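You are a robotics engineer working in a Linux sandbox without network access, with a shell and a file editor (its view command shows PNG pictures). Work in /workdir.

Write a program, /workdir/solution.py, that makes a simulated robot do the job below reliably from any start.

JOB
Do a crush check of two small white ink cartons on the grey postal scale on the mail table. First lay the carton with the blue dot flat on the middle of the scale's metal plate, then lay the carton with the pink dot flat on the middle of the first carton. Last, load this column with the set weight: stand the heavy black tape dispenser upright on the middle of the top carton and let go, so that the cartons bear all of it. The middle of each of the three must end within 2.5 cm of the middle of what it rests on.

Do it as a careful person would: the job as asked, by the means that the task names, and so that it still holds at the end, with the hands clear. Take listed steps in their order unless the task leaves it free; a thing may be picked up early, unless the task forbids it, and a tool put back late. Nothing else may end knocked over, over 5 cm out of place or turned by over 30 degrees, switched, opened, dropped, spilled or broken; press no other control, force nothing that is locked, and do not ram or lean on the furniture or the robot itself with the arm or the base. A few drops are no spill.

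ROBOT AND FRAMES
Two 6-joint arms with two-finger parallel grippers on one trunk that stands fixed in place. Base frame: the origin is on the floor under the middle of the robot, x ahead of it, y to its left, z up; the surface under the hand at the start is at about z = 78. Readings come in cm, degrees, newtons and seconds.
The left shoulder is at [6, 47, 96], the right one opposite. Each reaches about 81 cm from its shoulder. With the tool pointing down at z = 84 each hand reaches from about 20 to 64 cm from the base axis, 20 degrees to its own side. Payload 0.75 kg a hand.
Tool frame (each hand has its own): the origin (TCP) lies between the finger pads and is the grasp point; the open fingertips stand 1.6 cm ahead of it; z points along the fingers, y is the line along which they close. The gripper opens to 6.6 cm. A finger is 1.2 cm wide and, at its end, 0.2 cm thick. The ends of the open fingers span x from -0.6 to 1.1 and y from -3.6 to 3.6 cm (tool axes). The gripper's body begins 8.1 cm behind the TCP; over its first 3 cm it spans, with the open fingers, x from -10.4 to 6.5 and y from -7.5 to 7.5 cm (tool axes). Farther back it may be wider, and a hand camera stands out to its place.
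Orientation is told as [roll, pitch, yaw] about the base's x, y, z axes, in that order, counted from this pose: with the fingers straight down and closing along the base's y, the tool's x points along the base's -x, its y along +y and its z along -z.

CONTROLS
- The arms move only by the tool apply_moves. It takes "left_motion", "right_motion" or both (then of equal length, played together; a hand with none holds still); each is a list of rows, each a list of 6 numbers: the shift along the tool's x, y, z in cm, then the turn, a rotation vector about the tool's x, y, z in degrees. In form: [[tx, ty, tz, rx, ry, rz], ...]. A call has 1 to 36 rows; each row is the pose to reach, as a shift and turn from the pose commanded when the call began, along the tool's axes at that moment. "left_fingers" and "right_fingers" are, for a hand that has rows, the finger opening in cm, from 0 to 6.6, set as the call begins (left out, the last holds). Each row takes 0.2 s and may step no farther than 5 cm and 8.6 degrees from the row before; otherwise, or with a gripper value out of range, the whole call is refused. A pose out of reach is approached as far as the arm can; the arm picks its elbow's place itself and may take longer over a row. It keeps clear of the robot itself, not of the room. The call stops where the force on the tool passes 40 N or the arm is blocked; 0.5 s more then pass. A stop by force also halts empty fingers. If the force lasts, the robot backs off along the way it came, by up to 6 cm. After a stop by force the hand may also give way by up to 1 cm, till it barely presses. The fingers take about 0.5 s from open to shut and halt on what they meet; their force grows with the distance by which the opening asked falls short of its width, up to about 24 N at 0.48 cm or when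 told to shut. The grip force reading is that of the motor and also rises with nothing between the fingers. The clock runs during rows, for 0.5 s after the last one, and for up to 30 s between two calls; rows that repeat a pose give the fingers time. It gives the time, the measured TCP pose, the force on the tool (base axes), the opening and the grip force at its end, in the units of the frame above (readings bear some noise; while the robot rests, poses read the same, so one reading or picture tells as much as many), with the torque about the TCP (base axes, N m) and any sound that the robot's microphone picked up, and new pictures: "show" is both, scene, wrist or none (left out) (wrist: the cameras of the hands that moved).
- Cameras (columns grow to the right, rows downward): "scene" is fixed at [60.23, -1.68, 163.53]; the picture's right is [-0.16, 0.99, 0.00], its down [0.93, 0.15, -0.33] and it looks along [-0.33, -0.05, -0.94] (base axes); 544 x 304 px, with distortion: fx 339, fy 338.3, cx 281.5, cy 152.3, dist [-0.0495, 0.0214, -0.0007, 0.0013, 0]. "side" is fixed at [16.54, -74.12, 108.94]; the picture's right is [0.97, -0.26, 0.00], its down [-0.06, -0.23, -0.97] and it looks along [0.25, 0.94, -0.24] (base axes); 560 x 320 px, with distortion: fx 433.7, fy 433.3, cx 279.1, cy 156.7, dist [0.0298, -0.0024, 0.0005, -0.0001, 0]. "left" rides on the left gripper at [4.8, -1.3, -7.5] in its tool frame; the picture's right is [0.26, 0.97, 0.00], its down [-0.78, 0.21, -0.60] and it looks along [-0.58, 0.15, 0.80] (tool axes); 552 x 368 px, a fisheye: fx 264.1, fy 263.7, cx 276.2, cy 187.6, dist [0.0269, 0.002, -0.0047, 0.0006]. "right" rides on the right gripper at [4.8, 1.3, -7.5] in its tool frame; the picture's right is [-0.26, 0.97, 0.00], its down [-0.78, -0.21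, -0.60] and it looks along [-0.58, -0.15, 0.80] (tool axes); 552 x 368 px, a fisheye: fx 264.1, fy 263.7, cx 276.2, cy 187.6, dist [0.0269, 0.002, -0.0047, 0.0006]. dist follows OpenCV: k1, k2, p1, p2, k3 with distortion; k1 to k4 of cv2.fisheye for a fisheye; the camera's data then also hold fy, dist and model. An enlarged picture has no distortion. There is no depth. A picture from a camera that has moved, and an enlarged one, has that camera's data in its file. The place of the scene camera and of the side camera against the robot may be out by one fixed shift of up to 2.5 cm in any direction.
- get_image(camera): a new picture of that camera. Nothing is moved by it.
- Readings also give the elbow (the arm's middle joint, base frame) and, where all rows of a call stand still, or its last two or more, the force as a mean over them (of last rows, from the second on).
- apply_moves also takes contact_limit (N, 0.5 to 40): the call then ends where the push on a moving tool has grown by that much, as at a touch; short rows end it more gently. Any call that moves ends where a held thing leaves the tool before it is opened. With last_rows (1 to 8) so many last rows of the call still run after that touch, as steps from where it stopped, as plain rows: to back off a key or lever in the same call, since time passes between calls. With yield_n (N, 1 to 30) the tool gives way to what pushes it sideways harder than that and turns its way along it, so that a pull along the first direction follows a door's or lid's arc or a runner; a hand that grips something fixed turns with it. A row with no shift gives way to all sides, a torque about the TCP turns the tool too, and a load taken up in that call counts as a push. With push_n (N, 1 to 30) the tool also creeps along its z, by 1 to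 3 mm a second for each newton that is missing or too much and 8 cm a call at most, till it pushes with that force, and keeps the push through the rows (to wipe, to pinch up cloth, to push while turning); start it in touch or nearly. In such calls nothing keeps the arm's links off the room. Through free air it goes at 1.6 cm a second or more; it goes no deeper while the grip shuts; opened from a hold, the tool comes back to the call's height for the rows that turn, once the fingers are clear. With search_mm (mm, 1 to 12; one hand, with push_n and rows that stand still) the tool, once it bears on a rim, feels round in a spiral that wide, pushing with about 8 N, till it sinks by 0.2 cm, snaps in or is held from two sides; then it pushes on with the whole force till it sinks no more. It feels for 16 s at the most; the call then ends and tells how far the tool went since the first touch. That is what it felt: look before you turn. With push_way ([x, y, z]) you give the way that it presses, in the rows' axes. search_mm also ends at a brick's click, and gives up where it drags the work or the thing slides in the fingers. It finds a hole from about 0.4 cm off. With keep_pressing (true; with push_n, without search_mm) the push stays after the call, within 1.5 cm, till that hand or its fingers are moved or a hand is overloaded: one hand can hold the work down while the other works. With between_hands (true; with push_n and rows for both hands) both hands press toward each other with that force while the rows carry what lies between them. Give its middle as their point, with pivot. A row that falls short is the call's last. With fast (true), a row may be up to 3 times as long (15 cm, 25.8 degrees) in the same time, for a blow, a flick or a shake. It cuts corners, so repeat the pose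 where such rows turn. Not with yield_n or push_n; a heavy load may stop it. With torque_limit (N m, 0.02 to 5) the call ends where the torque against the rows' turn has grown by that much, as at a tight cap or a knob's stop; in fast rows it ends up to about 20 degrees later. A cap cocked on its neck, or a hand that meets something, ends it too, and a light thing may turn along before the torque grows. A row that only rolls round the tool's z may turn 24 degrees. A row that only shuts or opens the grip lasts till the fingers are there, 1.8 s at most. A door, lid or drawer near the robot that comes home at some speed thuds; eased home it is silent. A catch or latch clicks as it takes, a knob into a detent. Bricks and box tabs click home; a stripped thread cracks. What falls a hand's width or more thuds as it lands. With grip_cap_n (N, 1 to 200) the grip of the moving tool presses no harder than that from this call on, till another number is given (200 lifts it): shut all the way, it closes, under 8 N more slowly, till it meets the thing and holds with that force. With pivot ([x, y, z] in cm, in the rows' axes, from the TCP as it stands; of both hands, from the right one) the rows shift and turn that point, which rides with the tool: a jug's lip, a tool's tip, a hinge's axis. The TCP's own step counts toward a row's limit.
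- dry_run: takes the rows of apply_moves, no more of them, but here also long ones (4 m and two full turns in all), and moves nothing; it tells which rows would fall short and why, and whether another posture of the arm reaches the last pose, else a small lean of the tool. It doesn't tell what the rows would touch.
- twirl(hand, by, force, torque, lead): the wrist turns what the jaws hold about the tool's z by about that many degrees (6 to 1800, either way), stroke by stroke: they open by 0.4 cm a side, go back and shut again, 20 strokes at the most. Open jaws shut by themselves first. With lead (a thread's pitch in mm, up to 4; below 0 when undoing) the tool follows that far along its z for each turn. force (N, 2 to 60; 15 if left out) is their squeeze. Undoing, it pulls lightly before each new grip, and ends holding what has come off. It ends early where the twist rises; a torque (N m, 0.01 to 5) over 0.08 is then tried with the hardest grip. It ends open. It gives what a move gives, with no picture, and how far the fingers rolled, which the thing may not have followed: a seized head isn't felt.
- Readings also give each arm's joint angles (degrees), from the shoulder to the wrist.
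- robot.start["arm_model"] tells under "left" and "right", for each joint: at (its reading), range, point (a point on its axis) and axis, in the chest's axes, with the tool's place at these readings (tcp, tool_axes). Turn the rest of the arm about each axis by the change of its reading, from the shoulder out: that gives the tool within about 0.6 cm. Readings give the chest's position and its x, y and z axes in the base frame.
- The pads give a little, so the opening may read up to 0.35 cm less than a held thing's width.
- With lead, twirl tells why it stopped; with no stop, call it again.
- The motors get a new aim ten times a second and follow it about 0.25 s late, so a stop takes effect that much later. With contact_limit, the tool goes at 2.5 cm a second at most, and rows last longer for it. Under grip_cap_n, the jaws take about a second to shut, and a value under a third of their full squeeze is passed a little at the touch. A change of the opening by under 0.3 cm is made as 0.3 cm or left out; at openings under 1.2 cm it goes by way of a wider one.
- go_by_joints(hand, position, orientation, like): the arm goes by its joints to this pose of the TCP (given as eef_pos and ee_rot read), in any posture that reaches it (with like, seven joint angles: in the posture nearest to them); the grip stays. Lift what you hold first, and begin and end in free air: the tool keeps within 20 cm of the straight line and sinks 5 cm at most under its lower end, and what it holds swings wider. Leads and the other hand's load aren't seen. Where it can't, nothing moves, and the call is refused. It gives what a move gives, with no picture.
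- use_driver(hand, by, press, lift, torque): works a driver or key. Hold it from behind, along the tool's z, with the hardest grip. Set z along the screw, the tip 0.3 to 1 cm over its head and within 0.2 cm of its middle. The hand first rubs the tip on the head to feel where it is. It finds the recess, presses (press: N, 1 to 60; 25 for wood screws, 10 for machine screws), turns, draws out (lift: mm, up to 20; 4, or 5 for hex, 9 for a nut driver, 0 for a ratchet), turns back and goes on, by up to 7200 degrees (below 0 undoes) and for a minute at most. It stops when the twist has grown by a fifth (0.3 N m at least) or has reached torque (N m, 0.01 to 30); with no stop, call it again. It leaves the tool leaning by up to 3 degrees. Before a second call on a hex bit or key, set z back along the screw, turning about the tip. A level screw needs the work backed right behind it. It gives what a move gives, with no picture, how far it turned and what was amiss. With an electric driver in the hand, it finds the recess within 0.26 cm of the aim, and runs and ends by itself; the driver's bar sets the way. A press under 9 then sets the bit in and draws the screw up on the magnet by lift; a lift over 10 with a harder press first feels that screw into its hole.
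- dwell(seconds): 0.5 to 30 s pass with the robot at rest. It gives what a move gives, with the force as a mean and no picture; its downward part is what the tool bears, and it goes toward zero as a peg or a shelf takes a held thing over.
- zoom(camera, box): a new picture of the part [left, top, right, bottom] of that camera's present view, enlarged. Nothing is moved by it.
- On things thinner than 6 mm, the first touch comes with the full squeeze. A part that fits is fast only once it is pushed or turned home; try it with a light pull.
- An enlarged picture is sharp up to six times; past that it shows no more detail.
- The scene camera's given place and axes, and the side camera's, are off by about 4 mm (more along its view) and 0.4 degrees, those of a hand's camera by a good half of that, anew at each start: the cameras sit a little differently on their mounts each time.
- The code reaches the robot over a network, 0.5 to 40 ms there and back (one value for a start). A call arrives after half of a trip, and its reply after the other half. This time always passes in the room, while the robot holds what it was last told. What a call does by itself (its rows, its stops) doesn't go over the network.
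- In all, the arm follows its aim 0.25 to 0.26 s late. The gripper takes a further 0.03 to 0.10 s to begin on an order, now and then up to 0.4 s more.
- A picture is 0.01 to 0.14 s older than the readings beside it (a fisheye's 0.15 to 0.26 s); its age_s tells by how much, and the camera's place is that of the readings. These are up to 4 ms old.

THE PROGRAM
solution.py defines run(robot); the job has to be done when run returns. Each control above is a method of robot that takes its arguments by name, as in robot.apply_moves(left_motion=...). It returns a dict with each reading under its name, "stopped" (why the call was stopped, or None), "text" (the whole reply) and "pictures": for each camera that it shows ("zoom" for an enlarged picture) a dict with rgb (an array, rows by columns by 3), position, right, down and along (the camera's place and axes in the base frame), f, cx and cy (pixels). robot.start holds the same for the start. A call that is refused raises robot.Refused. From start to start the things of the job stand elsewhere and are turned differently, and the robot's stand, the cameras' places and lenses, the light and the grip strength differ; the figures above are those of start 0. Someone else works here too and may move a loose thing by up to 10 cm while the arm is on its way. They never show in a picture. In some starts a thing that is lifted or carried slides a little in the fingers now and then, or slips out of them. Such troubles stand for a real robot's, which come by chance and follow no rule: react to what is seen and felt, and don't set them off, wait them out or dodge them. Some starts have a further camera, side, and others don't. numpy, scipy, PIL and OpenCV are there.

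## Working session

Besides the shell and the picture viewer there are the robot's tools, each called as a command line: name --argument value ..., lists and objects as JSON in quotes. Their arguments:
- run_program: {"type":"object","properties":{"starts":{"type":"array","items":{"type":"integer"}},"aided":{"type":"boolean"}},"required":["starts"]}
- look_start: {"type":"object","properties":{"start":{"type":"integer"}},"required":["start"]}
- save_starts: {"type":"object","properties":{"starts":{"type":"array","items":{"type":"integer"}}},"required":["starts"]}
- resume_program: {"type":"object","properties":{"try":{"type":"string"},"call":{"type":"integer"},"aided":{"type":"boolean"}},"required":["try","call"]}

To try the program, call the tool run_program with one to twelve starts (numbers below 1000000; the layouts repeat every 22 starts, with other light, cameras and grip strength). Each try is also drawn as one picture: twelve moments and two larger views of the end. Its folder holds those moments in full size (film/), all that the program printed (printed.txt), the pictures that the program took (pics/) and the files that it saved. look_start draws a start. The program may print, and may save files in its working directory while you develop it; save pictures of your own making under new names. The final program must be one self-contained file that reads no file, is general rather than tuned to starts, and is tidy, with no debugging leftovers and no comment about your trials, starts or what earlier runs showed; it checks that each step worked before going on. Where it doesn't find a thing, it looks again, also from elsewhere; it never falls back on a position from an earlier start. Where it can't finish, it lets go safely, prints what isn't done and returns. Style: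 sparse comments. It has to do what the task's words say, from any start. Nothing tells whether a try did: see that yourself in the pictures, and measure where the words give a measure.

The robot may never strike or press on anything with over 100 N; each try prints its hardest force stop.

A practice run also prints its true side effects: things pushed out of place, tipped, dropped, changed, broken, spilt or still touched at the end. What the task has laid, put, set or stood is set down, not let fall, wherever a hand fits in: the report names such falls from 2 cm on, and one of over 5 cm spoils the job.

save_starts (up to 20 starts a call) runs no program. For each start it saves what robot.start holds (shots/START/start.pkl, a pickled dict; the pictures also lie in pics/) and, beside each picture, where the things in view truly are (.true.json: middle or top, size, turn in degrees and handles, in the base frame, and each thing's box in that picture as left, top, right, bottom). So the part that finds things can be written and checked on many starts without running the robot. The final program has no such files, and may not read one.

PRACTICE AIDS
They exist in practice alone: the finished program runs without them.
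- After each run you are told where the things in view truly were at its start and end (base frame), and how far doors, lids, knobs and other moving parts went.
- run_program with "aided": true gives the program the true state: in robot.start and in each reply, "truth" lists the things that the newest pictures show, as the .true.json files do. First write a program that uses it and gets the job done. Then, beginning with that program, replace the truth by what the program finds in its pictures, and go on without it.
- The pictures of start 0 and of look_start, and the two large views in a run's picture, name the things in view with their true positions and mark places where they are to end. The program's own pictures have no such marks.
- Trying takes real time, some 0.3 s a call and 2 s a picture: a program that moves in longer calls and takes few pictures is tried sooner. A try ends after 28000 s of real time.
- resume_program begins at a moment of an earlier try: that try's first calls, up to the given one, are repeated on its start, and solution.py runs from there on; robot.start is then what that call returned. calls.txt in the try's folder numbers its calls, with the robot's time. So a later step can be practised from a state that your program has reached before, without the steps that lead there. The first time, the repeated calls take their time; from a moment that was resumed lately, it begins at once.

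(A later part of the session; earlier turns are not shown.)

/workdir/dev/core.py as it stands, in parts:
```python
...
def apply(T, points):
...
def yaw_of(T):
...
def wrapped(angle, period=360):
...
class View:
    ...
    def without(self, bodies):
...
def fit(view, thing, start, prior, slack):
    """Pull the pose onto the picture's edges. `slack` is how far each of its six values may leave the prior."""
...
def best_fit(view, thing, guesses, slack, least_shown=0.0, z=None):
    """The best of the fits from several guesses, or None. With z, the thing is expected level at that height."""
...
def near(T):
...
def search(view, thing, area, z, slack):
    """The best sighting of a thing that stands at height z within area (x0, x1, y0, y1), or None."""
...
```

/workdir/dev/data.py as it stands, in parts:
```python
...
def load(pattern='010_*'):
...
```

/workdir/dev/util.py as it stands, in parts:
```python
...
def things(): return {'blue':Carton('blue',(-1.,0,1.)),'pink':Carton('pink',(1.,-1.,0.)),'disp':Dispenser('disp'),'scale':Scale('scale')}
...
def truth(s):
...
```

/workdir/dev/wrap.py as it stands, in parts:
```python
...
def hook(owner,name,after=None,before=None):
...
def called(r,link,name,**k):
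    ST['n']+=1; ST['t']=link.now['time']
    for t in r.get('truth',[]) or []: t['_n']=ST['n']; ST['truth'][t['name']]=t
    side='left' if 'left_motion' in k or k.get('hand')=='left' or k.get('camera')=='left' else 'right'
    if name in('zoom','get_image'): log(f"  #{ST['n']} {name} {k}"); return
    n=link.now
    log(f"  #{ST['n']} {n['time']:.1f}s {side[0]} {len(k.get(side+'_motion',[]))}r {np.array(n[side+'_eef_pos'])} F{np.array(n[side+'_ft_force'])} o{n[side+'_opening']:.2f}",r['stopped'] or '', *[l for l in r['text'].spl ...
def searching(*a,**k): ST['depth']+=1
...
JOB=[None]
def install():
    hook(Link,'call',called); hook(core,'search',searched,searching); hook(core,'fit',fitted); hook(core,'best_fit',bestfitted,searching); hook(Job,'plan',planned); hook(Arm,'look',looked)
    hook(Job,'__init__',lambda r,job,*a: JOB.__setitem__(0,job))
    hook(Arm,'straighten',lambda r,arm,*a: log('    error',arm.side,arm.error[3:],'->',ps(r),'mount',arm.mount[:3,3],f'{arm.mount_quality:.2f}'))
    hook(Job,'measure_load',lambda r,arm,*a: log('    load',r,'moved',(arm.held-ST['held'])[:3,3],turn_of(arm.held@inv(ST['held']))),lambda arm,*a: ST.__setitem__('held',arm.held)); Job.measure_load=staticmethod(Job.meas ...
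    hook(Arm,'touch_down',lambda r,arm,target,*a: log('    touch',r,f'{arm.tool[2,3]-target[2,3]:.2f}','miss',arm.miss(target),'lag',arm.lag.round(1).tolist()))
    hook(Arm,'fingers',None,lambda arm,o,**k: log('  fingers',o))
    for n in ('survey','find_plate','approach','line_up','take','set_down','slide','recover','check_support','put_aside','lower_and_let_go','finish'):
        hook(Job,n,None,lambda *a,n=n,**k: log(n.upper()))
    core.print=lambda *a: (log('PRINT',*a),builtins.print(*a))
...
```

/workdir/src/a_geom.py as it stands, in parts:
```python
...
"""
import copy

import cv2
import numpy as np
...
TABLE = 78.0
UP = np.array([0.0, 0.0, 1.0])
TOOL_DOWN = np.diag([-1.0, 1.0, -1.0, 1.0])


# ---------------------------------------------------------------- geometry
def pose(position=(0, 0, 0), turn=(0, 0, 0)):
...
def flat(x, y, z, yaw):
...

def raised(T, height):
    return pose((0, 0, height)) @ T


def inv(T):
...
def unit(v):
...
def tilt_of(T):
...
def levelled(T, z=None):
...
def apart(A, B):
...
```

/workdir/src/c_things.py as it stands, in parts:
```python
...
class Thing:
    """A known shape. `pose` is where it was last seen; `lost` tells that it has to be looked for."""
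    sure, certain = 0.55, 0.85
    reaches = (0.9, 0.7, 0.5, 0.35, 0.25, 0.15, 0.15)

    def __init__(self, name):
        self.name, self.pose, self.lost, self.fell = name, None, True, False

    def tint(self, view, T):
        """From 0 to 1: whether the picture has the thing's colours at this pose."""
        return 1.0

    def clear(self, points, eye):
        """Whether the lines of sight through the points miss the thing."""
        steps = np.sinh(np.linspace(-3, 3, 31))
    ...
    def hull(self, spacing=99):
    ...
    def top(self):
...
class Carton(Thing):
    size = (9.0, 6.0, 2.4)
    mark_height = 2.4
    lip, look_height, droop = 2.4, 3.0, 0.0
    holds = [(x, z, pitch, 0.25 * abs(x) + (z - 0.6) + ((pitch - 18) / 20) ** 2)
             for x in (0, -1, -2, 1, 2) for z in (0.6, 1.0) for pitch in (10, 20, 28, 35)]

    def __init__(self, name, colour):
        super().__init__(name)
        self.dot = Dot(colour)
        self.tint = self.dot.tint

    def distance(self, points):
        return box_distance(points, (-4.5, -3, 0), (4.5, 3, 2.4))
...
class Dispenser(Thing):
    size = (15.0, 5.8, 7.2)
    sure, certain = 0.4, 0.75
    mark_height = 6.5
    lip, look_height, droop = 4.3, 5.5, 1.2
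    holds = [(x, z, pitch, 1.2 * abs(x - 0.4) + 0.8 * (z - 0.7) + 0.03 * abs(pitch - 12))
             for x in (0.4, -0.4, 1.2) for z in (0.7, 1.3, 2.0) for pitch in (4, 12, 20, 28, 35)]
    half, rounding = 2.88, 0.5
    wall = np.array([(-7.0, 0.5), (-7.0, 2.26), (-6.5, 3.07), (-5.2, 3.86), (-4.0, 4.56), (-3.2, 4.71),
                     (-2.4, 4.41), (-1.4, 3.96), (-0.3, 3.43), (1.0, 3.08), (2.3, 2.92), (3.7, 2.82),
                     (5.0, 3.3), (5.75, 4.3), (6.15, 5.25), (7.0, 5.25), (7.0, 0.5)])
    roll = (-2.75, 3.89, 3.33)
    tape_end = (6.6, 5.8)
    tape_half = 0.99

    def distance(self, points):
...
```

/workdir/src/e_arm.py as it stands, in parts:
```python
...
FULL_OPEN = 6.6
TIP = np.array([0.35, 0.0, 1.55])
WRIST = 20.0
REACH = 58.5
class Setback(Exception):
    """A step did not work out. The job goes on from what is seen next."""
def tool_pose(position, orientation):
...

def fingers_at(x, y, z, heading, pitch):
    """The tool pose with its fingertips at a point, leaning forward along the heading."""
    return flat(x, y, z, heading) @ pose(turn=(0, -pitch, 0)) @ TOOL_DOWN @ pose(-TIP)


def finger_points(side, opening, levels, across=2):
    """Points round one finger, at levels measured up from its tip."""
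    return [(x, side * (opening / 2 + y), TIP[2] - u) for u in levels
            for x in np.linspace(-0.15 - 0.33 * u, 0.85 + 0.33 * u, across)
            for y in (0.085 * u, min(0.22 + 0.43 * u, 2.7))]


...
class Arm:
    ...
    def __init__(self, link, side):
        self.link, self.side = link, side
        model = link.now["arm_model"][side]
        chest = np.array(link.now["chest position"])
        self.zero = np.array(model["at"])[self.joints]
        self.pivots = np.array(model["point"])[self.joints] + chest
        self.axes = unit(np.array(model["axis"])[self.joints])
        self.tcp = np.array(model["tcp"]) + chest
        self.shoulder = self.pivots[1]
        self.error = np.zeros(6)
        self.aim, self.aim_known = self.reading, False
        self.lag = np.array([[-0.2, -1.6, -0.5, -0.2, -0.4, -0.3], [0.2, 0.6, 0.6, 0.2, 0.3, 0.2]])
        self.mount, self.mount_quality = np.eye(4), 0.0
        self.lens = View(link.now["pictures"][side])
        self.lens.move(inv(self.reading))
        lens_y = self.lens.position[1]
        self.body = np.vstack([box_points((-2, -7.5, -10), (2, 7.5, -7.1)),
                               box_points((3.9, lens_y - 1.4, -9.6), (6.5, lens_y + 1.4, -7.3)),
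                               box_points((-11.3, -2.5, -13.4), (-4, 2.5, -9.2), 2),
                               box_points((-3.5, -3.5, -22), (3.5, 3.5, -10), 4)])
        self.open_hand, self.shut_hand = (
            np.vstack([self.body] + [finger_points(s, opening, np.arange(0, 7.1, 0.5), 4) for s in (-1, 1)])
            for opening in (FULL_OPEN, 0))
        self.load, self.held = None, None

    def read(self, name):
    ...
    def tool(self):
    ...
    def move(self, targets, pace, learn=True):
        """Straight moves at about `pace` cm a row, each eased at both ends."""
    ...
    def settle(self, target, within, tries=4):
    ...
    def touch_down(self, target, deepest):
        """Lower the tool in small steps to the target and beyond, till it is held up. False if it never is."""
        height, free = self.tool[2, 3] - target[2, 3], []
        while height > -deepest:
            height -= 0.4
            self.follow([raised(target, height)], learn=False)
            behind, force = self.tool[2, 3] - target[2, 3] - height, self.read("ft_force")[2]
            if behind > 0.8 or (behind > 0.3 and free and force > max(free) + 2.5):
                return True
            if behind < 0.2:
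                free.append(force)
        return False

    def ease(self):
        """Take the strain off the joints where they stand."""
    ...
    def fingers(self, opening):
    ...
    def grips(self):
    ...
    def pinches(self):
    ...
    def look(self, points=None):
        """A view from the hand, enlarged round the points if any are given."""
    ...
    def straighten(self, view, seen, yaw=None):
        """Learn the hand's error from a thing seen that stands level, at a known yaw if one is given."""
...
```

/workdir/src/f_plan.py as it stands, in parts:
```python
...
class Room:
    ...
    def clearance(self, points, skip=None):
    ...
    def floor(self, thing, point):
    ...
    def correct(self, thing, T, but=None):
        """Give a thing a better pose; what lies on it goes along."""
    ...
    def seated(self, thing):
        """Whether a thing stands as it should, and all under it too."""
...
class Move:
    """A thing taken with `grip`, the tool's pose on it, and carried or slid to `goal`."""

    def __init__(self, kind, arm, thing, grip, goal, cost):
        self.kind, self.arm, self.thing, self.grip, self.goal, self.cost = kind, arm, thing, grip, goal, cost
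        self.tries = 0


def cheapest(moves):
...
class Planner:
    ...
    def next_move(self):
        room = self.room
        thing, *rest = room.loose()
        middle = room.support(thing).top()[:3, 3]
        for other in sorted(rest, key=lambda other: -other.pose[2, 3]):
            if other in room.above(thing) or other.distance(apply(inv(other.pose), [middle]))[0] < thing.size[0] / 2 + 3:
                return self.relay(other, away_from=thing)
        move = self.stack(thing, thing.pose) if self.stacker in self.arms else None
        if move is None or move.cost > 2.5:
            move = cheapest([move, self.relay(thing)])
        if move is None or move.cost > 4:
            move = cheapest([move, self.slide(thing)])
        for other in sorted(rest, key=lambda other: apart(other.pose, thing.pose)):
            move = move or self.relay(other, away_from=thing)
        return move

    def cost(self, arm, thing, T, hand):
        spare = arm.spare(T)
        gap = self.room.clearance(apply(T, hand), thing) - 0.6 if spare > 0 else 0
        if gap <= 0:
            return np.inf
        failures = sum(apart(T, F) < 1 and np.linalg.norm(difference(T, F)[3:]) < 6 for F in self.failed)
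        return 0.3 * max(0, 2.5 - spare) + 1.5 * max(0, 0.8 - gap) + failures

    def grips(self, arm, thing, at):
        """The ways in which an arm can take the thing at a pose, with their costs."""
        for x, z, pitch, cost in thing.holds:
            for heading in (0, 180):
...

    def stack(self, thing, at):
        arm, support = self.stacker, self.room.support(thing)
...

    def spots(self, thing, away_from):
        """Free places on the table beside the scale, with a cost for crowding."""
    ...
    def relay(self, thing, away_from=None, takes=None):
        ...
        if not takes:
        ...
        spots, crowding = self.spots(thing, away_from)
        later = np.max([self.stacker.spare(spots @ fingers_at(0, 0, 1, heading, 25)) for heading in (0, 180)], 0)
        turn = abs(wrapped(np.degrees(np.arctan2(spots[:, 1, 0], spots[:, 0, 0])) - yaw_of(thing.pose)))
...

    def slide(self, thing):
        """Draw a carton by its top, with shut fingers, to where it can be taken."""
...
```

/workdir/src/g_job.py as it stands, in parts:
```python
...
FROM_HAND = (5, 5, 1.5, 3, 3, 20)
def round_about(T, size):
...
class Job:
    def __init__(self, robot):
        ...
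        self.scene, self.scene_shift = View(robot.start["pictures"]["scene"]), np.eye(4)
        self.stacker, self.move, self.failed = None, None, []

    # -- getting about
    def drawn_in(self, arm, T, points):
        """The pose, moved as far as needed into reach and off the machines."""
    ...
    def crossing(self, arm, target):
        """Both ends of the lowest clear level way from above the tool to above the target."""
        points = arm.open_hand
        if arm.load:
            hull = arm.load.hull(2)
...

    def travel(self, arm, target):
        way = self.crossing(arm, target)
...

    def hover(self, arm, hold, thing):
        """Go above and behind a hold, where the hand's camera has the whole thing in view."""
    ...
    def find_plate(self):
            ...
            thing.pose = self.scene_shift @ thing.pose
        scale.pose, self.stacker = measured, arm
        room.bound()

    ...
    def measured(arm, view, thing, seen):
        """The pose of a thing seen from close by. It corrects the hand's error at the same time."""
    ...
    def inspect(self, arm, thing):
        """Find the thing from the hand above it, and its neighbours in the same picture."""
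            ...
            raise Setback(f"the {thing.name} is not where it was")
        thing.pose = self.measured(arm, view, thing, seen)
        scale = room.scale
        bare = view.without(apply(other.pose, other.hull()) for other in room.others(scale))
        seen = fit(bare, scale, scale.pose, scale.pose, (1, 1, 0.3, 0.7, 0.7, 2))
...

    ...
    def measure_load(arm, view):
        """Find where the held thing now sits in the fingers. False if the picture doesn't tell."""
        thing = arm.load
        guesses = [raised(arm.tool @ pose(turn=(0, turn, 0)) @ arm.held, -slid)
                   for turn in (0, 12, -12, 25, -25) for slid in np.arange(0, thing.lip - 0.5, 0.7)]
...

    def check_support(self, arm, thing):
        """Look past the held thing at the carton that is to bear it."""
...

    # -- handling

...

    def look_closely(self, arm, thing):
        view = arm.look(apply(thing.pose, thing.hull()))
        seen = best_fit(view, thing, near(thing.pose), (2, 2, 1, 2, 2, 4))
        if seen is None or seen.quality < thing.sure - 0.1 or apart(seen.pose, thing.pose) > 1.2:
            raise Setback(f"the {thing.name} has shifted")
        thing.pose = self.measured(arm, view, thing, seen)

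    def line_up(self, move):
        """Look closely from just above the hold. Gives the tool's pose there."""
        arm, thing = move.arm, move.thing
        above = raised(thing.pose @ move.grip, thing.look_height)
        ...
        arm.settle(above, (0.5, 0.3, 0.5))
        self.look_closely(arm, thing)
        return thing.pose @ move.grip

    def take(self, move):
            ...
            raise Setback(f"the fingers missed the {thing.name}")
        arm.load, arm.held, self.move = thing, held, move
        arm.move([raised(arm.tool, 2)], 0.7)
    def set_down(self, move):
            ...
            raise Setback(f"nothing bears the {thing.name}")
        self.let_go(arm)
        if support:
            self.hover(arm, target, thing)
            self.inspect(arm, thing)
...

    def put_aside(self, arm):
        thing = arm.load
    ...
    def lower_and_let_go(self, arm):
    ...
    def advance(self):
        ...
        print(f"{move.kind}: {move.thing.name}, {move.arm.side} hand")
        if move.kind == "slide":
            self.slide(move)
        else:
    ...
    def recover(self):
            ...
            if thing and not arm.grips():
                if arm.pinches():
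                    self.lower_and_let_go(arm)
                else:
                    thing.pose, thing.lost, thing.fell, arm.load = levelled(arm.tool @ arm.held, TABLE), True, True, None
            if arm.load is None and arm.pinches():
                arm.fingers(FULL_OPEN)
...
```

```bash
cd /workdir/dev; cat t_plan.py; python3 - <<'E'
from util import *
for s in range(22):
    T=truth(s); p=T['scale'][:2,3]
    print(s,'plate',p,*[f"{k}({T[k][0,3]:.1f},{T[k][1,3]:.1f} y{wrapped(yaw_of(T[k]),180 if k!='disp' else 360):.0f})"+(f" gap{p[1]-10-apply(T[k],things()[k].hull())[:,1].max():.1f}" if k!='disp' else '') for k in('blue','pink','disp')])
E
```

```text
from util import *
import time
class R: 
    start=pickle.load(open('/workdir/shots/0/start.pkl','rb'))
def desc(m):
    T=m.grip; tip=apply(T,TIP); pitch=np.degrees(np.arccos(-T[2,2]))
    return f"{m.thing.name[0]}:{m.kind[:3]} {m.arm.side[0]} x{tip[0]:.1f} z{tip[2]:.1f} p{pitch:.0f} c{m.cost:.1f}"+(f" ->({m.goal[0,3]:.0f},{m.goal[1,3]:.0f},{yaw_of(m.goal):.0f})" if m.kind!='stack' else '')
def solve(G):
    link=Link(R); arms=[Arm(link,'left'),Arm(link,'right')]; room=Room()
    for th,k in zip(room.things,('scale','blue','pink','disp')): th.pose=G[k]; th.lost=False
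    room.bound(); P=Planner(room,arms,arms[0],[]); out=[]
    for _ in range(12):
        if not room.loose(): return True,out
        m=P.next_move()
        if m is None: return False,out+[room.loose()[0].name+' STUCK']
        out.append(desc(m)); m.thing.pose=m.goal
    return False,out+['LOOP']
if __name__=='__main__':
  for s in range(22):
    t=time.time(); ok,out=solve(truth(s)); print(s,' | '.join(out),f'{time.time()-t:.1f}s')
0 plate [51. 12.] blue(38.6,-12.2 y0) gap11.2 pink(36.0,-4.0 y0) gap3.0 disp(39.5,-29.1 y0)
1 plate [51. 17.] blue(39.9,-10.4 y0) gap14.4 pink(47.9,0.1 y0) gap3.9 disp(37.1,-21.3 y0)
2 plate [51. 17.] blue(33.7,-7.9 y0) gap11.9 pink(56.2,2.2 y0) gap1.8 disp(39.2,-20.2 y0)
3 plate [56. 17.] blue(37.6,-2.0 y0) gap6.0 pink(54.4,2.1 y0) gap1.9 disp(50.8,-12.9 y0)
4 plate [51. 22.] blue(33.5,0.7 y0) gap8.3 pink(51.6,0.6 y0) gap8.4 disp(54.5,-9.1 y0)
5 plate [51. 12.] blue(36.8,-3.2 y0) gap2.2 pink(55.4,-4.9 y0) gap3.9 disp(43.2,-19.1 y0)
6 plate [51. 12.] blue(38.0,-10.5 y0) gap9.5 pink(43.0,-3.2 y0) gap2.2 disp(36.4,-21.7 y0)
7 plate [51. 17.] blue(34.2,-5.3 y0) gap9.3 pink(47.7,-1.8 y0) gap5.8 disp(40.2,-12.6 y0)
8 plate [51. 12.] blue(44.8,-7.6 y0) gap6.6 pink(55.6,-20.2 y0) gap19.2 disp(41.9,-17.9 y0)
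9 plate [51. 17.] blue(45.2,-1.1 y0) gap5.1 pink(56.4,-11.6 y0) gap15.6 disp(36.4,-9.9 y0)
10 plate [51. 17.] blue(39.5,-3.9 y0) gap7.9 pink(53.6,2.3 y0) gap1.7 disp(52.6,-12.3 y0)
11 plate [51. 17.] blue(33.6,-14.5 y0) gap18.5 pink(50.9,0.9 y0) gap3.1 disp(39.3,-25.4 y0)
12 plate [51. 17.] blue(32.9,-1.9 y0) gap5.9 pink(46.4,1.2 y0) gap2.8 disp(44.4,-12.9 y0)
13 plate [51. 22.] blue(37.9,5.2 y0) gap3.8 pink(56.5,6.0 y0) gap3.0 disp(46.5,-6.7 y0)
14 plate [51. 17.] blue(42.3,-4.8 y0) gap8.8 pink(58.9,1.4 y0) gap2.6 disp(43.3,-13.5 y0)
15 plate [51. 12.] blue(33.9,-16.1 y0) gap15.1 pink(50.5,-9.3 y0) gap8.3 disp(41.6,-23.8 y0)
16 plate [51. 12.] blue(34.9,-13.5 y0) gap12.5 pink(56.9,-19.3 y0) gap18.3 disp(41.1,-33.2 y0)
17 plate [51. 12.] blue(43.8,-8.9 y0) gap7.9 pink(58.3,-17.4 y0) gap16.4 disp(36.9,-30.4 y0)
18 plate [51. 17.] blue(36.7,-2.7 y0) gap6.7 pink(57.3,-14.7 y0) gap18.7 disp(35.8,-18.4 y0)
19 plate [51. 12.] blue(32.8,-13.1 y0) gap12.1 pink(55.5,-6.2 y0) gap5.2 disp(39.5,-32.5 y0)
20 plate [51. 12.] blue(32.9,-7.8 y0) gap6.8 pink(47.8,-4.5 y0) gap3.5 disp(37.9,-20.6 y0)
21 plate [51. 17.] blue(32.3,-2.7 y0) gap6.7 pink(55.2,2.7 y0) gap1.3 disp(43.9,-10.3 y0)
```

```bash
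cd /workdir; cp -r src dev/src_ctx3; python3 - <<'E'
import re
def sub(f,a,b,n=1):
    s=open(f).read(); assert s.count(a)>=1,(f,a); open(f,'w').write(s.replace(a,b) if n==0 else s.replace(a,b,n))
def between(f,a,b,new):
    s=open(f).read(); i=s.index(a); j=s.index(b,i) if b else len(s); open(f,'w').write(s[:i]+new+s[j:])
C,E_,P,J='src/c_things.py','src/e_arm.py','src/f_plan.py','src/g_job.py'
sub(C,"    lip, look_height, droop = 2.4, 3.0, 0.0\n","    lip, look_height, droop, spare = 2.4, 3.0, 0.0, 2.5\n")
sub(C,"    lip, look_height, droop = 4.3, 5.5, 1.2\n","    lip, look_height, droop, spare = 4.3, 5.5, 1.2, 7.5\n")
sub(C,'''    """A known shape. `pose` is where it was last seen; `lost` tells that it has to be looked for."""
''','''    """A known shape. `pose` is where it was last seen; `lost` tells that it has to be looked for.

    A thing to be carried has `holds` (x and z of the fingertips, the tool's lean, a cost), the height `lip`
    that the fingertips pass, the arm's `droop` under it and the reach that the arm should have to `spare`.
    """
''')
sub(P,'''    def cost(self, arm, thing, T, hand):
        spare = arm.spare(T)
        gap = self.room.clearance(apply(T, hand), thing) - 0.6 if spare > 0 else 0
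''','''    def cost(self, arm, thing, T, hand, margin=0.6):
        spare = arm.spare(T)
        gap = self.room.clearance(apply(T, hand), thing) - margin if spare > 0 else 0
''')
sub(P,"0.3 * max(0, 2.5 - spare) + 1.5","0.3 * max(0, thing.spare - spare) + 1.5")
sub(P,"self.slide(thing)","self.pull(thing)")
sub(P,"carried or slid to","carried or pulled to")
between(P,"        later = np.max([self.stacker","    def slide",'''        later = np.max([self.stacker.spare(spots @ fingers_at(0, 0, 1, heading, 20)) for heading in (0, 180)], 0)
        turn = abs(wrapped(np.degrees(np.arctan2(spots[:, 1, 0], spots[:, 0, 0])) - yaw_of(thing.pose)))
        way = np.linalg.norm(spots[:, :2, 3] - thing.pose[:2, 3], axis=1)
        effort = 1.2 + crowding + 0.005 * turn + 0.02 * way
        by_lean = {(arm, *grip[:3, 2].round(2)): (cost, grip, arm) for cost, grip, arm in sorted(takes, key=lambda take: -take[0])}
        moves = []
        for cost, grip, arm in sorted(by_lean.values(), key=lambda take: take[0])[:4]:
            short = np.maximum(0, thing.spare + 0.5 - np.array([later, arm.spare(spots @ grip)])).sum(0)
            for k in np.argsort(effort + 0.3 * short)[:4]:
                then = self.stack(thing, spots[k])
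                total = cost + effort[k] + self.cost(arm, thing, spots[k] @ grip, arm.open_hand)
                moves.append(Move("relay", arm, thing, grip, spots[k], total + (then.cost if then else 5 if away_from else np.inf)))
        return cheapest(moves)

''')
between(P,"    def slide",None,'''    def hooks(self, thing, side):
        """Ways to set the shut fingertips just over the top edge on one side of a carton, cheapest first."""
        at = levelled(thing.pose) @ flat(0, 0, thing.size[2], side)
        depth, width = thing.size[:2] if side % 180 == 0 else thing.size[1::-1]
        hooks = []
        for arm, share, turn, pitch in product(self.arms, (0, -0.3, 0.3), (0, -22, 22, -42, 42), (20, 33, 45)):
            T = at @ fingers_at(depth / 2 + 1, share * width, 0, turn, pitch)
            cost = self.cost(arm, thing, raised(T, -0.4), arm.shut_hand, 0.1) + 0.012 * (pitch + abs(turn)) + abs(share)
            if cost < np.inf and self.cost(arm, thing, raised(T, thing.look_height), arm.open_hand) < np.inf:
                hooks.append((cost, T, arm))
        return sorted(hooks, key=lambda hook: hook[0])

    def pull(self, thing):
        """Draw a carton by its top edge to where it can be taken, or toward the open table."""
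        if not isinstance(thing, Carton):
            return None
        room, start = self.room, thing.pose
        hull = apply(start, thing.hull(1.5))
        least = min(1.0, room.distance(hull, thing).min() - 0.1)
        open_table = flat(room.front + 9, room.scale.pose[1, 3] - 22, TABLE, 0)
        moves = []
        for side, longest in ((0, 6.5), (90, 4), (180, 6.5), (270, 4)):
            hooks = self.hooks(thing, side)[:4]
            for turn, length in product((0, -30, 30), (longest / 2, longest)) if hooks else ():
                way = flat(0, 0, 0, yaw_of(start) + side + turn)[:3, 0]
                shifts = [pose(-s * way) for s in np.linspace(0, length, 5)[1:]]
                if apply(shifts[-1], hull)[:, 0].min() < room.front or any(
                        room.distance(apply(shift, hull), thing).min() < least for shift in shifts):
                    continue
                goal = shifts[-1] @ start
                then = self.stack(thing, goal)
                later = min([6 + 0.2 * apart(goal, open_table), then.cost if then else np.inf]
                            + [3 + cost for arm in self.arms for cost, _ in self.grips(arm, thing, goal)])
                for cost, T, arm in hooks:
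                    if all(self.cost(arm, thing, shift @ T, arm.shut_hand, 0.1) < np.inf for shift in shifts):
                        moves.append(Move("pull", arm, thing, inv(start) @ T, goal, 1.2 + cost + later + 0.01 * abs(turn)))
                        break
        return cheapest(moves)


''')
sub('src/a_geom.py',"import copy\n","import copy\nfrom itertools import product\n")
sub(E_,"        self.load, self.held = None, None\n","        self.load, self.held, self.unloaded_lag = None, None, self.lag\n")
sub(E_,"behind > 0.8 or","behind > 0.75 or")
sub(J,"        self.stacker, self.move, self.failed = None, None, []\n","        self.stacker, self.plate, self.move, self.failed = None, None, None, []\n")
between(J,"        points = arm.open_hand\n        if arm.load:","    def travel",'''        points, droop = arm.open_hand, 0
        if arm.load:
            points, droop = np.vstack([points, apply(arm.held, arm.load.hull(2))]), arm.load.droop
        for level in np.arange(max(arm.tool[2, 3], target[2, 3]), 115, 0.5):
            start, end = (self.drawn_in(arm, raised(T, level - T[2, 3]), points) for T in (arm.tool, target))
            swept = np.vstack([apply(T, points) for T in between(start, end, np.linspace(0, 1, 3 + int(apart(start, end) / 2)))])
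            if swept[:, 2].min() > TABLE + 1.4 and self.room.distance(swept - UP * droop, arm.load).min() > 2.2:
                return [start, end]
        raise Setback(f"no clear way for the {arm.side} hand")

''')
sub(J,"        scale.pose, self.stacker = measured, arm\n","        scale.pose, self.plate, self.stacker = measured, measured, arm\n")
between(J,"    def check_support","    # -- handling",'''    def check_plate(self, arm, view):
        """Measure the plate's edges round the held carton."""
        scale = self.room.scale
        seen = fit(view.without([apply(arm.tool @ arm.held, arm.load.hull())]), scale, scale.pose, scale.pose, (1, 1, 0.5, 2, 2, 2))
        if seen.rim > 0.8 and seen.shown > 0.1:
            T = levelled(arm.straighten(view, seen.pose, yaw_of(scale.pose)))
            if np.linalg.norm((T - scale.pose)[:3, 3]) < 2:
                scale.pose = self.plate = T

    def check_support(self, arm, thing, over):
        """Look past the held thing at the carton that is to bear it, from beside the tool pose `over`."""
        room, support = self.room, self.room.support(thing)
        for aside, back in ((11, 0), (12, 5), (9, 3)):
            self.travel(arm, pose(unit(over[:3, 0] * (1, 1, 0)) * back - over[:3, 1] * np.sign(arm.shoulder[1]) * (aside + 2 * thing.droop)) @ over)
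            view = arm.look()
            self.measure_load(arm, view)
            view = view.without([apply(arm.tool @ arm.held, thing.hull())])
            seen = best_fit(view, support, near(support.pose), (2, 2, 1, 3, 3, 5), 0.3)
            if seen is None or seen.quality < support.sure:
                seen = search(view, support, round_about(support.pose, 12), support.pose[2, 3], FROM_HAND)
            if seen and seen.quality > support.sure:
                break
        else:
            support.lost = True
            raise Setback(f"the {support.name} is not to be seen on the scale")
        T = self.measured(arm, view, support, seen)
        if apart(T, support.pose) < 1.5:
            room.correct(room.scale, pose((T - support.pose)[:3, 3]) @ room.scale.pose, but=thing)
        support.pose = T
        if not room.seated(support):
            raise Setback(f"the {support.name} has shifted")

''')
between(J,"    def look_closely","    def line_up",'''    def look_closely(self, arm, thing):
        """Measure the thing from just above it. False if it isn't seen where it was."""
        view = arm.look(apply(thing.pose, thing.hull()))
        seen = best_fit(view, thing, near(thing.pose), (2, 2, 1, 2, 2, 4))
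        if seen is None or seen.quality < thing.sure - 0.1 or apart(seen.pose, thing.pose) > 1.2:
            return False
        thing.pose = self.measured(arm, view, thing, seen)
        return True

''')
sub(J,'''        self.look_closely(arm, thing)
        return thing.pose @ move.grip
''','''        if not self.look_closely(arm, thing):
            self.failed.append(thing.pose @ move.grip)
            raise Setback(f"the {thing.name} has shifted")
        return thing.pose @ move.grip
''')
between(J,"        arm.load, arm.held, self.move = thing, held, move","    def put_aside",'''        arm.load, arm.held, arm.unloaded_lag, self.move = thing, held, arm.lag.copy(), move
        lifted = raised(arm.tool, 1.8)
        arm.move([lifted], 0.7)
        arm.settle(lifted, (9, 9, 0.5), 2)
        if not arm.grips():
            raise Setback(f"the {thing.name} has slipped")
        self.measure_load(arm, arm.look())
        if apply(inv(arm.held), TIP)[2] > thing.lip - 0.9 - thing.droop or tilt_of(arm.tool @ arm.held) > 10:
            self.lower_and_let_go(arm)
            raise Setback(f"the {thing.name} has slid in the fingers")

    def set_down(self, move):
        arm, thing, room = move.arm, move.thing, self.room
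        support = room.support(thing) if move.kind == "stack" else None

        def target():
            return (flat(*support.top()[:3, 3], yaw_of(move.goal)) if support else move.goal) @ inv(arm.held)

        if support:
            room.correct(room.scale, self.plate, but=thing)
        if isinstance(support, Carton):
            self.check_support(arm, thing, raised(target(), 2))
        self.travel(arm, raised(target(), 1.8))
        view = arm.look()
        clear = 1.2 if self.measure_load(arm, view) else thing.lip - 0.6
        if support is room.scale:
            self.check_plate(arm, view)
        down = target()
        arm.move([raised(down, max(clear, arm.tool[2, 3] - down[2, 3])), raised(down, clear)], 0.7)
        arm.settle(raised(down, clear), (0.3, 0.3, 9), 3)
        if not arm.touch_down(down, 2.0):
            move.tries += 2
            if isinstance(support, Carton):
                support.lost = True
            raise Setback(f"nothing bears the {thing.name}")
        self.let_go(arm)
        if support:
            self.hover(arm, down, thing)
            self.inspect(arm, thing)

    def let_go(self, arm):
        thing, rests = arm.load, levelled(arm.tool @ arm.held)
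        arm.lag = arm.unloaded_lag
        arm.ease()
        arm.fingers(FULL_OPEN)
        thing.pose, thing.fell, arm.load = levelled(rests, self.room.floor(thing, rests[:3, 3])), False, None
        arm.move([raised(arm.tool, thing.look_height)], 0.7)

    def pull(self, move):
        arm, thing, target = move.arm, move.thing, self.line_up(move)
        self.failed.append(target)
        arm.fingers(0)
        arm.move([raised(target, 1.2)], 0.7)
        arm.settle(raised(target, 1.2), (0.2, 0.2, 0.3), 3)
        touches = arm.touch_down(target, 0.6)
        pressing = raised(target, arm.tool[2, 3] - target[2, 3] - (0.7 if touches else 0.2))
        shift = pose((move.goal - thing.pose)[:3, 3] * (1, 1, 0))
        arm.move([shift @ pressing], 0.6, learn=False)
        thing.pose = shift @ thing.pose
        arm.move([raised(arm.tool, 4)], 1)
        arm.fingers(FULL_OPEN)

''')
sub(J,'''        self.let_go(arm)
        thing.lost = True
''','''        self.let_go(arm)
        thing.fell = True
''')
sub(J,'''        thing = arm.load
        arm.touch_down(raised(arm.tool, TABLE - (arm.tool @ arm.held)[2, 3]), 2.0)''','''        thing = arm.load
        arm.touch_down(raised(arm.tool, TABLE - (arm.tool @ arm.held)[2, 3]), 2.5)''')
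sub(J,'''        if move.kind == "slide":
            self.slide(move)''','''        if move.kind == "pull":
            self.pull(move)''')
sub(J,'''                if arm.pinches():
                    self.lower_and_let_go(arm)
                else:
                    thing.pose, thing.lost, thing.fell, arm.load = levelled(arm.tool @ arm.held, TABLE), True, True, None
''','''                if arm.pinches():
                    self.lower_and_let_go(arm)
                thing.pose, thing.lost, thing.fell = levelled(arm.tool @ arm.held, TABLE), True, True
                arm.load, arm.lag = None, arm.unloaded_lag
''')
sub(J,'''        thing.pose = self.measured(arm, view, thing, seen)
        scale = room.scale
''','''        thing.pose, thing.fell = self.measured(arm, view, thing, seen), False
        scale = room.scale
''')
sub('dev/wrap.py',"'slide','recover'","'pull','recover'")
sub('dev/wrap.py','''o{n[side+'_opening']:.2f}"''','''o{n[side+'_opening']:.2f} d{REACH-[a for a in JOB[0].arms if a.side==side][0].spare(tool_pose(n[side+'_eef_pos'],n[side+'_ee_rot'])):.0f}"''')
E
sh dev/build.sh; cd dev; python3 t_plan.py
```

```text
0 b:rel r x0.0 z0.6 p10 c4.2 ->(36,-16,105) | b:sta l x2.0 z0.6 p35 c1.2 | p:sta l x0.0 z0.6 p20 c0.0 | t:rel r x0.4 z0.7 p12 c3.2 ->(36,-10,105) | t:sta l x0.4 z0.7 p35 c1.1 1.6s
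1 b:rel r x0.0 z0.6 p20 c1.8 ->(36,-5,90) | b:sta l x0.0 z0.6 p20 c0.0 | p:sta l x-2.0 z0.6 p28 c1.0 | t:rel r x0.4 z0.7 p12 c2.5 ->(34,-5,90) | t:sta l x0.4 z0.7 p28 c0.5 1.7s
2 b:sta l x0.0 z0.6 p28 c0.8 | p:pul r x-2.7 z2.4 p45 c8.1 ->(54,-1,0) | p:rel r x0.0 z0.6 p35 c2.9 ->(40,-1,0) | p:sta l x0.0 z0.6 p20 c0.0 | t:rel r x0.4 z0.7 p12 c2.5 ->(34,-5,90) | t:sta l x0.4 z0.7 p28 c0.5 1.6s
3 b:sta l x0.0 z0.6 p20 c0.0 | p:pul l x5.5 z2.4 p45 c4.0 ->(49,-1,0) | p:sta l x0.0 z0.6 p28 c1.0 | t:rel r x0.4 z0.7 p20 c3.1 ->(41,-5,105) | t:sta l x0.4 z0.7 p35 c0.7 1.3s
4 b:sta l x0.0 z0.6 p20 c0.0 | p:sta l x-1.0 z0.6 p28 c1.1 | t:rel r x0.4 z0.7 p35 c3.4 ->(34,0,90) | t:sta l x0.4 z0.7 p12 c0.0 0.9s
5 b:sta l x-2.0 z0.6 p20 c0.5 | p:rel r x0.0 z0.6 p28 c3.3 ->(36,-6,-15) | p:sta l x0.0 z0.6 p20 c0.1 | t:rel r x0.4 z0.7 p12 c3.0 ->(36,-10,105) | t:sta l x0.4 z0.7 p35 c1.1 1.4s
6 b:rel r x-2.0 z0.6 p20 c4.1 ->(36,-12,-15) | b:sta l x-1.0 z0.6 p35 c1.7 | p:sta l x-2.0 z1.0 p20 c2.4 | t:rel r x0.4 z0.7 p12 c3.0 ->(36,-10,105) | t:sta l x0.4 z0.7 p35 c1.1 1.6s
7 b:sta l x-2.0 z0.6 p28 c1.9 | p:sta l x0.0 z0.6 p28 c1.0 | t:rel r x0.4 z0.7 p12 c2.3 ->(34,-5,90) | t:sta l x0.4 z0.7 p28 c0.5 1.1s
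8 b:rel r x0.0 z0.6 p20 c1.6 ->(36,-6,-15) | b:sta l x0.0 z0.6 p20 c0.1 | p:rel r x-1.0 z0.6 p20 c3.3 ->(36,-6,-15) | p:sta l x0.0 z0.6 p20 c0.1 | t:rel r x0.4 z0.7 p12 c3.0 ->(36,-10,105) | t:sta l x0.4 z0.7 p35 c1.1 2.0s
9 b:sta l x-2.0 z1.0 p28 c2.3 | p:rel r x-2.0 z0.6 p20 c2.9 ->(40,1,0) | p:sta l x0.0 z0.6 p20 c0.2 | t:rel r x0.4 z0.7 p12 c2.2 ->(34,-5,90) | t:sta l x0.4 z0.7 p28 c0.5 1.7s
10 b:sta l x0.0 z0.6 p28 c0.3 | p:pul l x5.5 z2.4 p45 c3.6 ->(48,-1,0) | p:sta l x0.0 z0.6 p28 c0.8 | t:rel r x0.4 z0.7 p28 c3.0 ->(34,-5,90) | t:sta l x0.4 z0.7 p28 c0.5 1.5s
11 b:rel r x0.0 z0.6 p20 c1.5 ->(36,-3,0) | b:sta l x0.0 z0.6 p20 c0.0 | p:pul l x5.5 z2.4 p45 c3.0 ->(45,-2,0) | p:sta l x0.0 z0.6 p28 c0.7 | t:rel r x0.4 z0.7 p12 c2.6 ->(34,-5,90) | t:sta l x0.4 z0.7 p28 c0.5 2.7s
12 b:sta l x0.0 z0.6 p20 c0.0 | p:sta l x-1.0 z1.0 p10 c2.7 | t:rel r x0.4 z0.7 p12 c2.4 ->(34,-5,90) | t:sta l x0.4 z0.7 p28 c0.5 1.7s
13 b:sta l x0.0 z0.6 p20 c0.0 | p:pul l x-2.7 z2.4 p33 c12.3 ->(56,8,0) | p:pul l x5.5 z2.4 p45 c2.2 ->(50,4,0) | p:sta l x0.0 z0.6 p20 c0.1 | t:rel r x0.4 z0.7 p28 c2.4 ->(34,0,90) | t:sta l x0.4 z0.7 p12 c0.0 1.6s
14 b:sta l x-2.0 z1.0 p28 c2.7 | p:pul r x-2.7 z2.4 p45 c8.2 ->(57,-2,0) | p:rel r x-2.0 z0.6 p35 c3.4 ->(40,-1,0) | p:sta l x0.0 z0.6 p20 c0.0 | t:rel r x0.4 z0.7 p12 c2.4 ->(34,-5,90) | t:sta l x0.4 z0.7 p28 c0.5 2.3s
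15 b:rel r x-1.0 z0.6 p28 c2.1 ->(36,-6,-15) | b:sta l x0.0 z0.6 p20 c0.1 | p:rel r x0.0 z0.6 p20 c1.7 ->(36,-6,-15) | p:sta l x0.0 z0.6 p20 c0.1 | t:rel r x0.4 z0.7 p12 c3.1 ->(36,-10,105) | t:sta l x0.4 z0.7 p35 c1.1 2.3s
16 b:rel r x0.0 z0.6 p20 c1.6 ->(36,-6,-15) | b:sta l x0.0 z0.6 p20 c0.1 | p:rel r x-1.0 z0.6 p28 c2.4 ->(36,-6,-15) | p:sta l x0.0 z0.6 p20 c0.1 | t:rel r x0.4 z0.7 p12 c3.3 ->(36,-10,105) | t:sta l x0.4 z0.7 p35 c1.1 2.2s
17 b:rel r x0.0 z0.6 p20 c1.6 ->(36,-6,-15) | b:sta l x0.0 z0.6 p20 c0.1 | p:rel r x-2.0 z0.6 p28 c2.7 ->(36,-6,-15) | p:sta l x0.0 z0.6 p20 c0.1 | t:rel r x0.4 z0.7 p12 c3.2 ->(36,-10,105) | t:sta l x0.4 z0.7 p35 c1.1 1.9s
18 b:sta l x0.0 z0.6 p20 c0.0 | p:rel r x-1.0 z0.6 p28 c2.2 ->(40,-1,0) | p:sta l x0.0 z0.6 p20 c0.0 | t:rel r x0.4 z0.7 p12 c2.4 ->(34,-5,90) | t:sta l x0.4 z0.7 p28 c0.5 1.5s
19 b:rel r x0.0 z0.6 p20 c1.6 ->(36,-6,-15) | b:sta l x0.0 z0.6 p20 c0.1 | p:rel r x0.0 z0.6 p28 c2.4 ->(36,-6,-15) | p:sta l x0.0 z0.6 p20 c0.1 | t:rel r x0.4 z0.7 p12 c3.3 ->(36,-10,105) | t:sta l x0.4 z0.7 p35 c1.1 2.2s
20 b:sta l x0.0 z0.6 p28 c0.7 | p:rel r x0.0 z0.6 p20 c2.5 ->(36,-6,-15) | p:sta l x0.0 z0.6 p20 c0.1 | t:rel r x0.4 z0.7 p12 c3.0 ->(36,-10,105) | t:sta l x0.4 z0.7 p35 c1.1 1.6s
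21 b:sta l x0.0 z0.6 p20 c0.0 | p:pul l x5.5 z2.4 p45 c4.4 ->(50,-1,0) | p:sta l x0.0 z0.6 p28 c1.1 | t:rel r x0.4 z0.7 p12 c2.4 ->(34,-5,90) | t:sta l x0.4 z0.7 p28 c0.5 1.3s
```

```bash
cd /workdir; cat > dev/ed.py <<'E'
C,B,D,A,P,J=('/workdir/src/'+n for n in('c_things.py','b_view.py','d_find.py','e_arm.py','f_plan.py','g_job.py'))
def sub(f,a,b,n=1):
    s=open(f).read(); assert s.count(a)>=1,(f,a); open(f,'w').write(s.replace(a,b) if n==0 else s.replace(a,b,n))
def between(f,a,b,new):
    s=open(f).read(); i=s.index(a); j=s.index(b,i) if b else len(s); open(f,'w').write(s[:i]+new+s[j:])
E
cd dev; python3 - <<'E'
from ed import *
sub(C,'''    holds = [(x, z, pitch, 0.25 * abs(x) + (z - 0.6) + ((pitch - 18) / 20) ** 2)
             for x in (0, -1, -2, 1, 2) for z in (0.6, 1.0) for pitch in (10, 20, 28, 35)]''','''    holds = [(fingers_at(x, 0, z, heading, pitch), 0.25 * abs(x) + (z - 0.6) + ((pitch - 18) / 20) ** 2)
             for x, z, heading, pitch in product((0, -1, -2, 1, 2), (0.6, 1.0), (0, 180), (10, 20, 28, 35))]''')
sub(C,'''    holds = [(x, z, pitch, 1.2 * abs(x - 0.4) + 0.8 * (z - 0.7) + 0.03 * abs(pitch - 12))
             for x in (0.4, -0.4, 1.2) for z in (0.7, 1.3, 2.0) for pitch in (4, 12, 20, 28, 35)]''','''    # From the cutter's end, a leaning hand has the cutter right in front of its camera.
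    holds = [(fingers_at(x, 0, z, heading, pitch), 1.2 * abs(x - 0.4) + 0.8 * (z - 0.7) + (0.15 if heading else 0.03) * abs(pitch - 12))
             for x, z, heading, pitch in product((0.4, -0.4, 1.2), (0.7, 1.3, 2.0), (0, 180), (4, 12, 20, 28, 35))]''')
sub(C,"has `holds` (x and z of the fingertips, the tool's lean, a cost), the height `lip`","has `holds` (the tool's pose on it, with a cost), the height `lip`")
between(P,"        for x, z, pitch, cost in thing.holds:","    def stack",'''        for grip, cost in thing.holds:
            if arm.spare(at @ grip) > 0 and thing.distance(apply(grip, arm.body)).min() > 0.6:
                total = cost + self.cost(arm, thing, at @ grip, arm.open_hand)
                if total < np.inf:
                    yield total, grip

''')
s=open(A).read(); i=s.index("def fingers_at"); j=s.index("def finger_points"); f=s[i:j]
s=s[:i]+s[j:]; s=s.replace("TIP = np.array([0.35, 0.0, 1.55])\n",""); open(A,'w').write(s)
G='/workdir/src/a_geom.py'
sub(G,"TOOL_DOWN = np.diag([-1.0, 1.0, -1.0, 1.0])\n","TOOL_DOWN = np.diag([-1.0, 1.0, -1.0, 1.0])\nTIP = np.array([0.35, 0.0, 1.55])\n")
sub(G,"def raised(",f+"def raised(")
sub(P,"raised(T, thing.look_height), arm.open_hand) < np.inf","raised(T, thing.look_height), arm.open_hand, 0.1) < np.inf")
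sub(P,"least = min(1.0, room","least = min(2.5, room")
sub('t_plan.py','''p{pitch:.0f} c''','''p{pitch:.0f}{"R" if m.thing.name[0]=="t" and abs(yaw_of(T@TOOL_DOWN))>90 else ""} c''')
s=open('t_plan.py').read().replace('{"R" if m.thing.name[0]=="t" and abs(yaw_of(T@TOOL_DOWN))>90 else ""}',"{'R' if m.thing.name[0]=='t' and abs(yaw_of(T@TOOL_DOWN))>90 else ''}"); open('t_plan.py','w').write(s)
E
sh build.sh; python3 t_plan.py | sed -E 's/b:[^|]*\| //g; s/ x0.4 z0.7//g; s/p:(sta|rel)[^|]*\| //g'; python3 -c "
import pickle;m=pickle.load(open('/workdir/shots/0/start.pkl','rb'))['arm_model']['left'];print(m['range'])"
```

```text
0 t:rel r p12 c3.6 ->(38,-6,-30) | t:sta l p35 c1.1 1.4s
1 t:rel r p12 c3.3 ->(34,-5,90) | t:sta l p12R c1.4 1.6s
2 p:pul r x-2.7 z2.4 p45 c8.1 ->(54,-1,0) | t:rel r p12 c3.3 ->(34,-5,90) | t:sta l p12R c1.4 1.5s
3 p:pul l x5.5 z2.4 p45 c4.0 ->(49,-1,0) | t:rel r p20 c5.2 ->(39,-5,90) | t:sta l p20R c3.0 1.9s
4 t:rel r p35 c3.4 ->(34,0,90) | t:sta l p12R c0.0 0.9s
5 t:rel r p12 c3.4 ->(38,-6,-30) | t:sta l p35 c1.1 1.4s
6 t:rel r p12 c3.5 ->(38,-6,-30) | t:sta l p35 c1.1 1.4s
7 t:rel r p12 c3.2 ->(34,-5,90) | t:sta l p12R c1.4 1.0s
8 t:rel r p12 c3.4 ->(38,-6,-30) | t:sta l p35 c1.1 1.9s
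9 t:rel r p12 c3.1 ->(34,-5,90) | t:sta l p12R c1.4 1.5s
10 p:pul l x5.5 z2.4 p45 c3.6 ->(48,-1,0) | t:rel r p35 c3.5 ->(38,-1,0) | t:sta l p35 c1.0 1.4s
11 p:pul l x5.5 z2.4 p45 c3.0 ->(45,-2,0) | t:rel r p12 c3.4 ->(34,-5,90) | t:sta l p12R c1.4 2.2s
12 t:rel r p12 c3.3 ->(34,-5,90) | t:sta l p12R c1.4 1.6s
13 p:pul l x5.5 z2.4 p45 c3.9 ->(54,4,0) | t:rel r p28 c2.4 ->(34,0,90) | t:sta l p12R c0.0 1.3s
14 p:pul r x-2.7 z2.4 p45 c8.2 ->(57,-2,0) | t:rel r p12 c3.3 ->(34,-5,90) | t:sta l p12R c1.4 2.1s
15 t:rel r p12 c3.5 ->(38,-6,-30) | t:sta l p35 c1.1 2.2s
16 t:rel r p12 c3.7 ->(38,-6,-30) | t:sta l p35 c1.1 2.1s
17 t:rel r p12 c3.6 ->(38,-6,-30) | t:sta l p35 c1.1 1.8s
18 t:rel r p12 c3.3 ->(34,-5,90) | t:sta l p12R c1.4 1.5s
19 t:rel r p12 c3.7 ->(38,-6,-30) | t:sta l p35 c1.1 2.0s
20 t:rel r p12 c3.4 ->(38,-6,-30) | t:sta l p35 c1.1 1.5s
21 p:pul l x5.5 z2.4 p45 c4.4 ->(50,-1,0) | t:rel r p12 c3.2 ->(34,-5,90) | t:sta l p12R c1.4 1.2s
[[-175.0, 175.0], [-104.0, 70.0], [0.0, 0.0], [2.0, 178.0], [-175.0, 175.0], [-105.0, 126.0], [-175.0, 175.0]]
```

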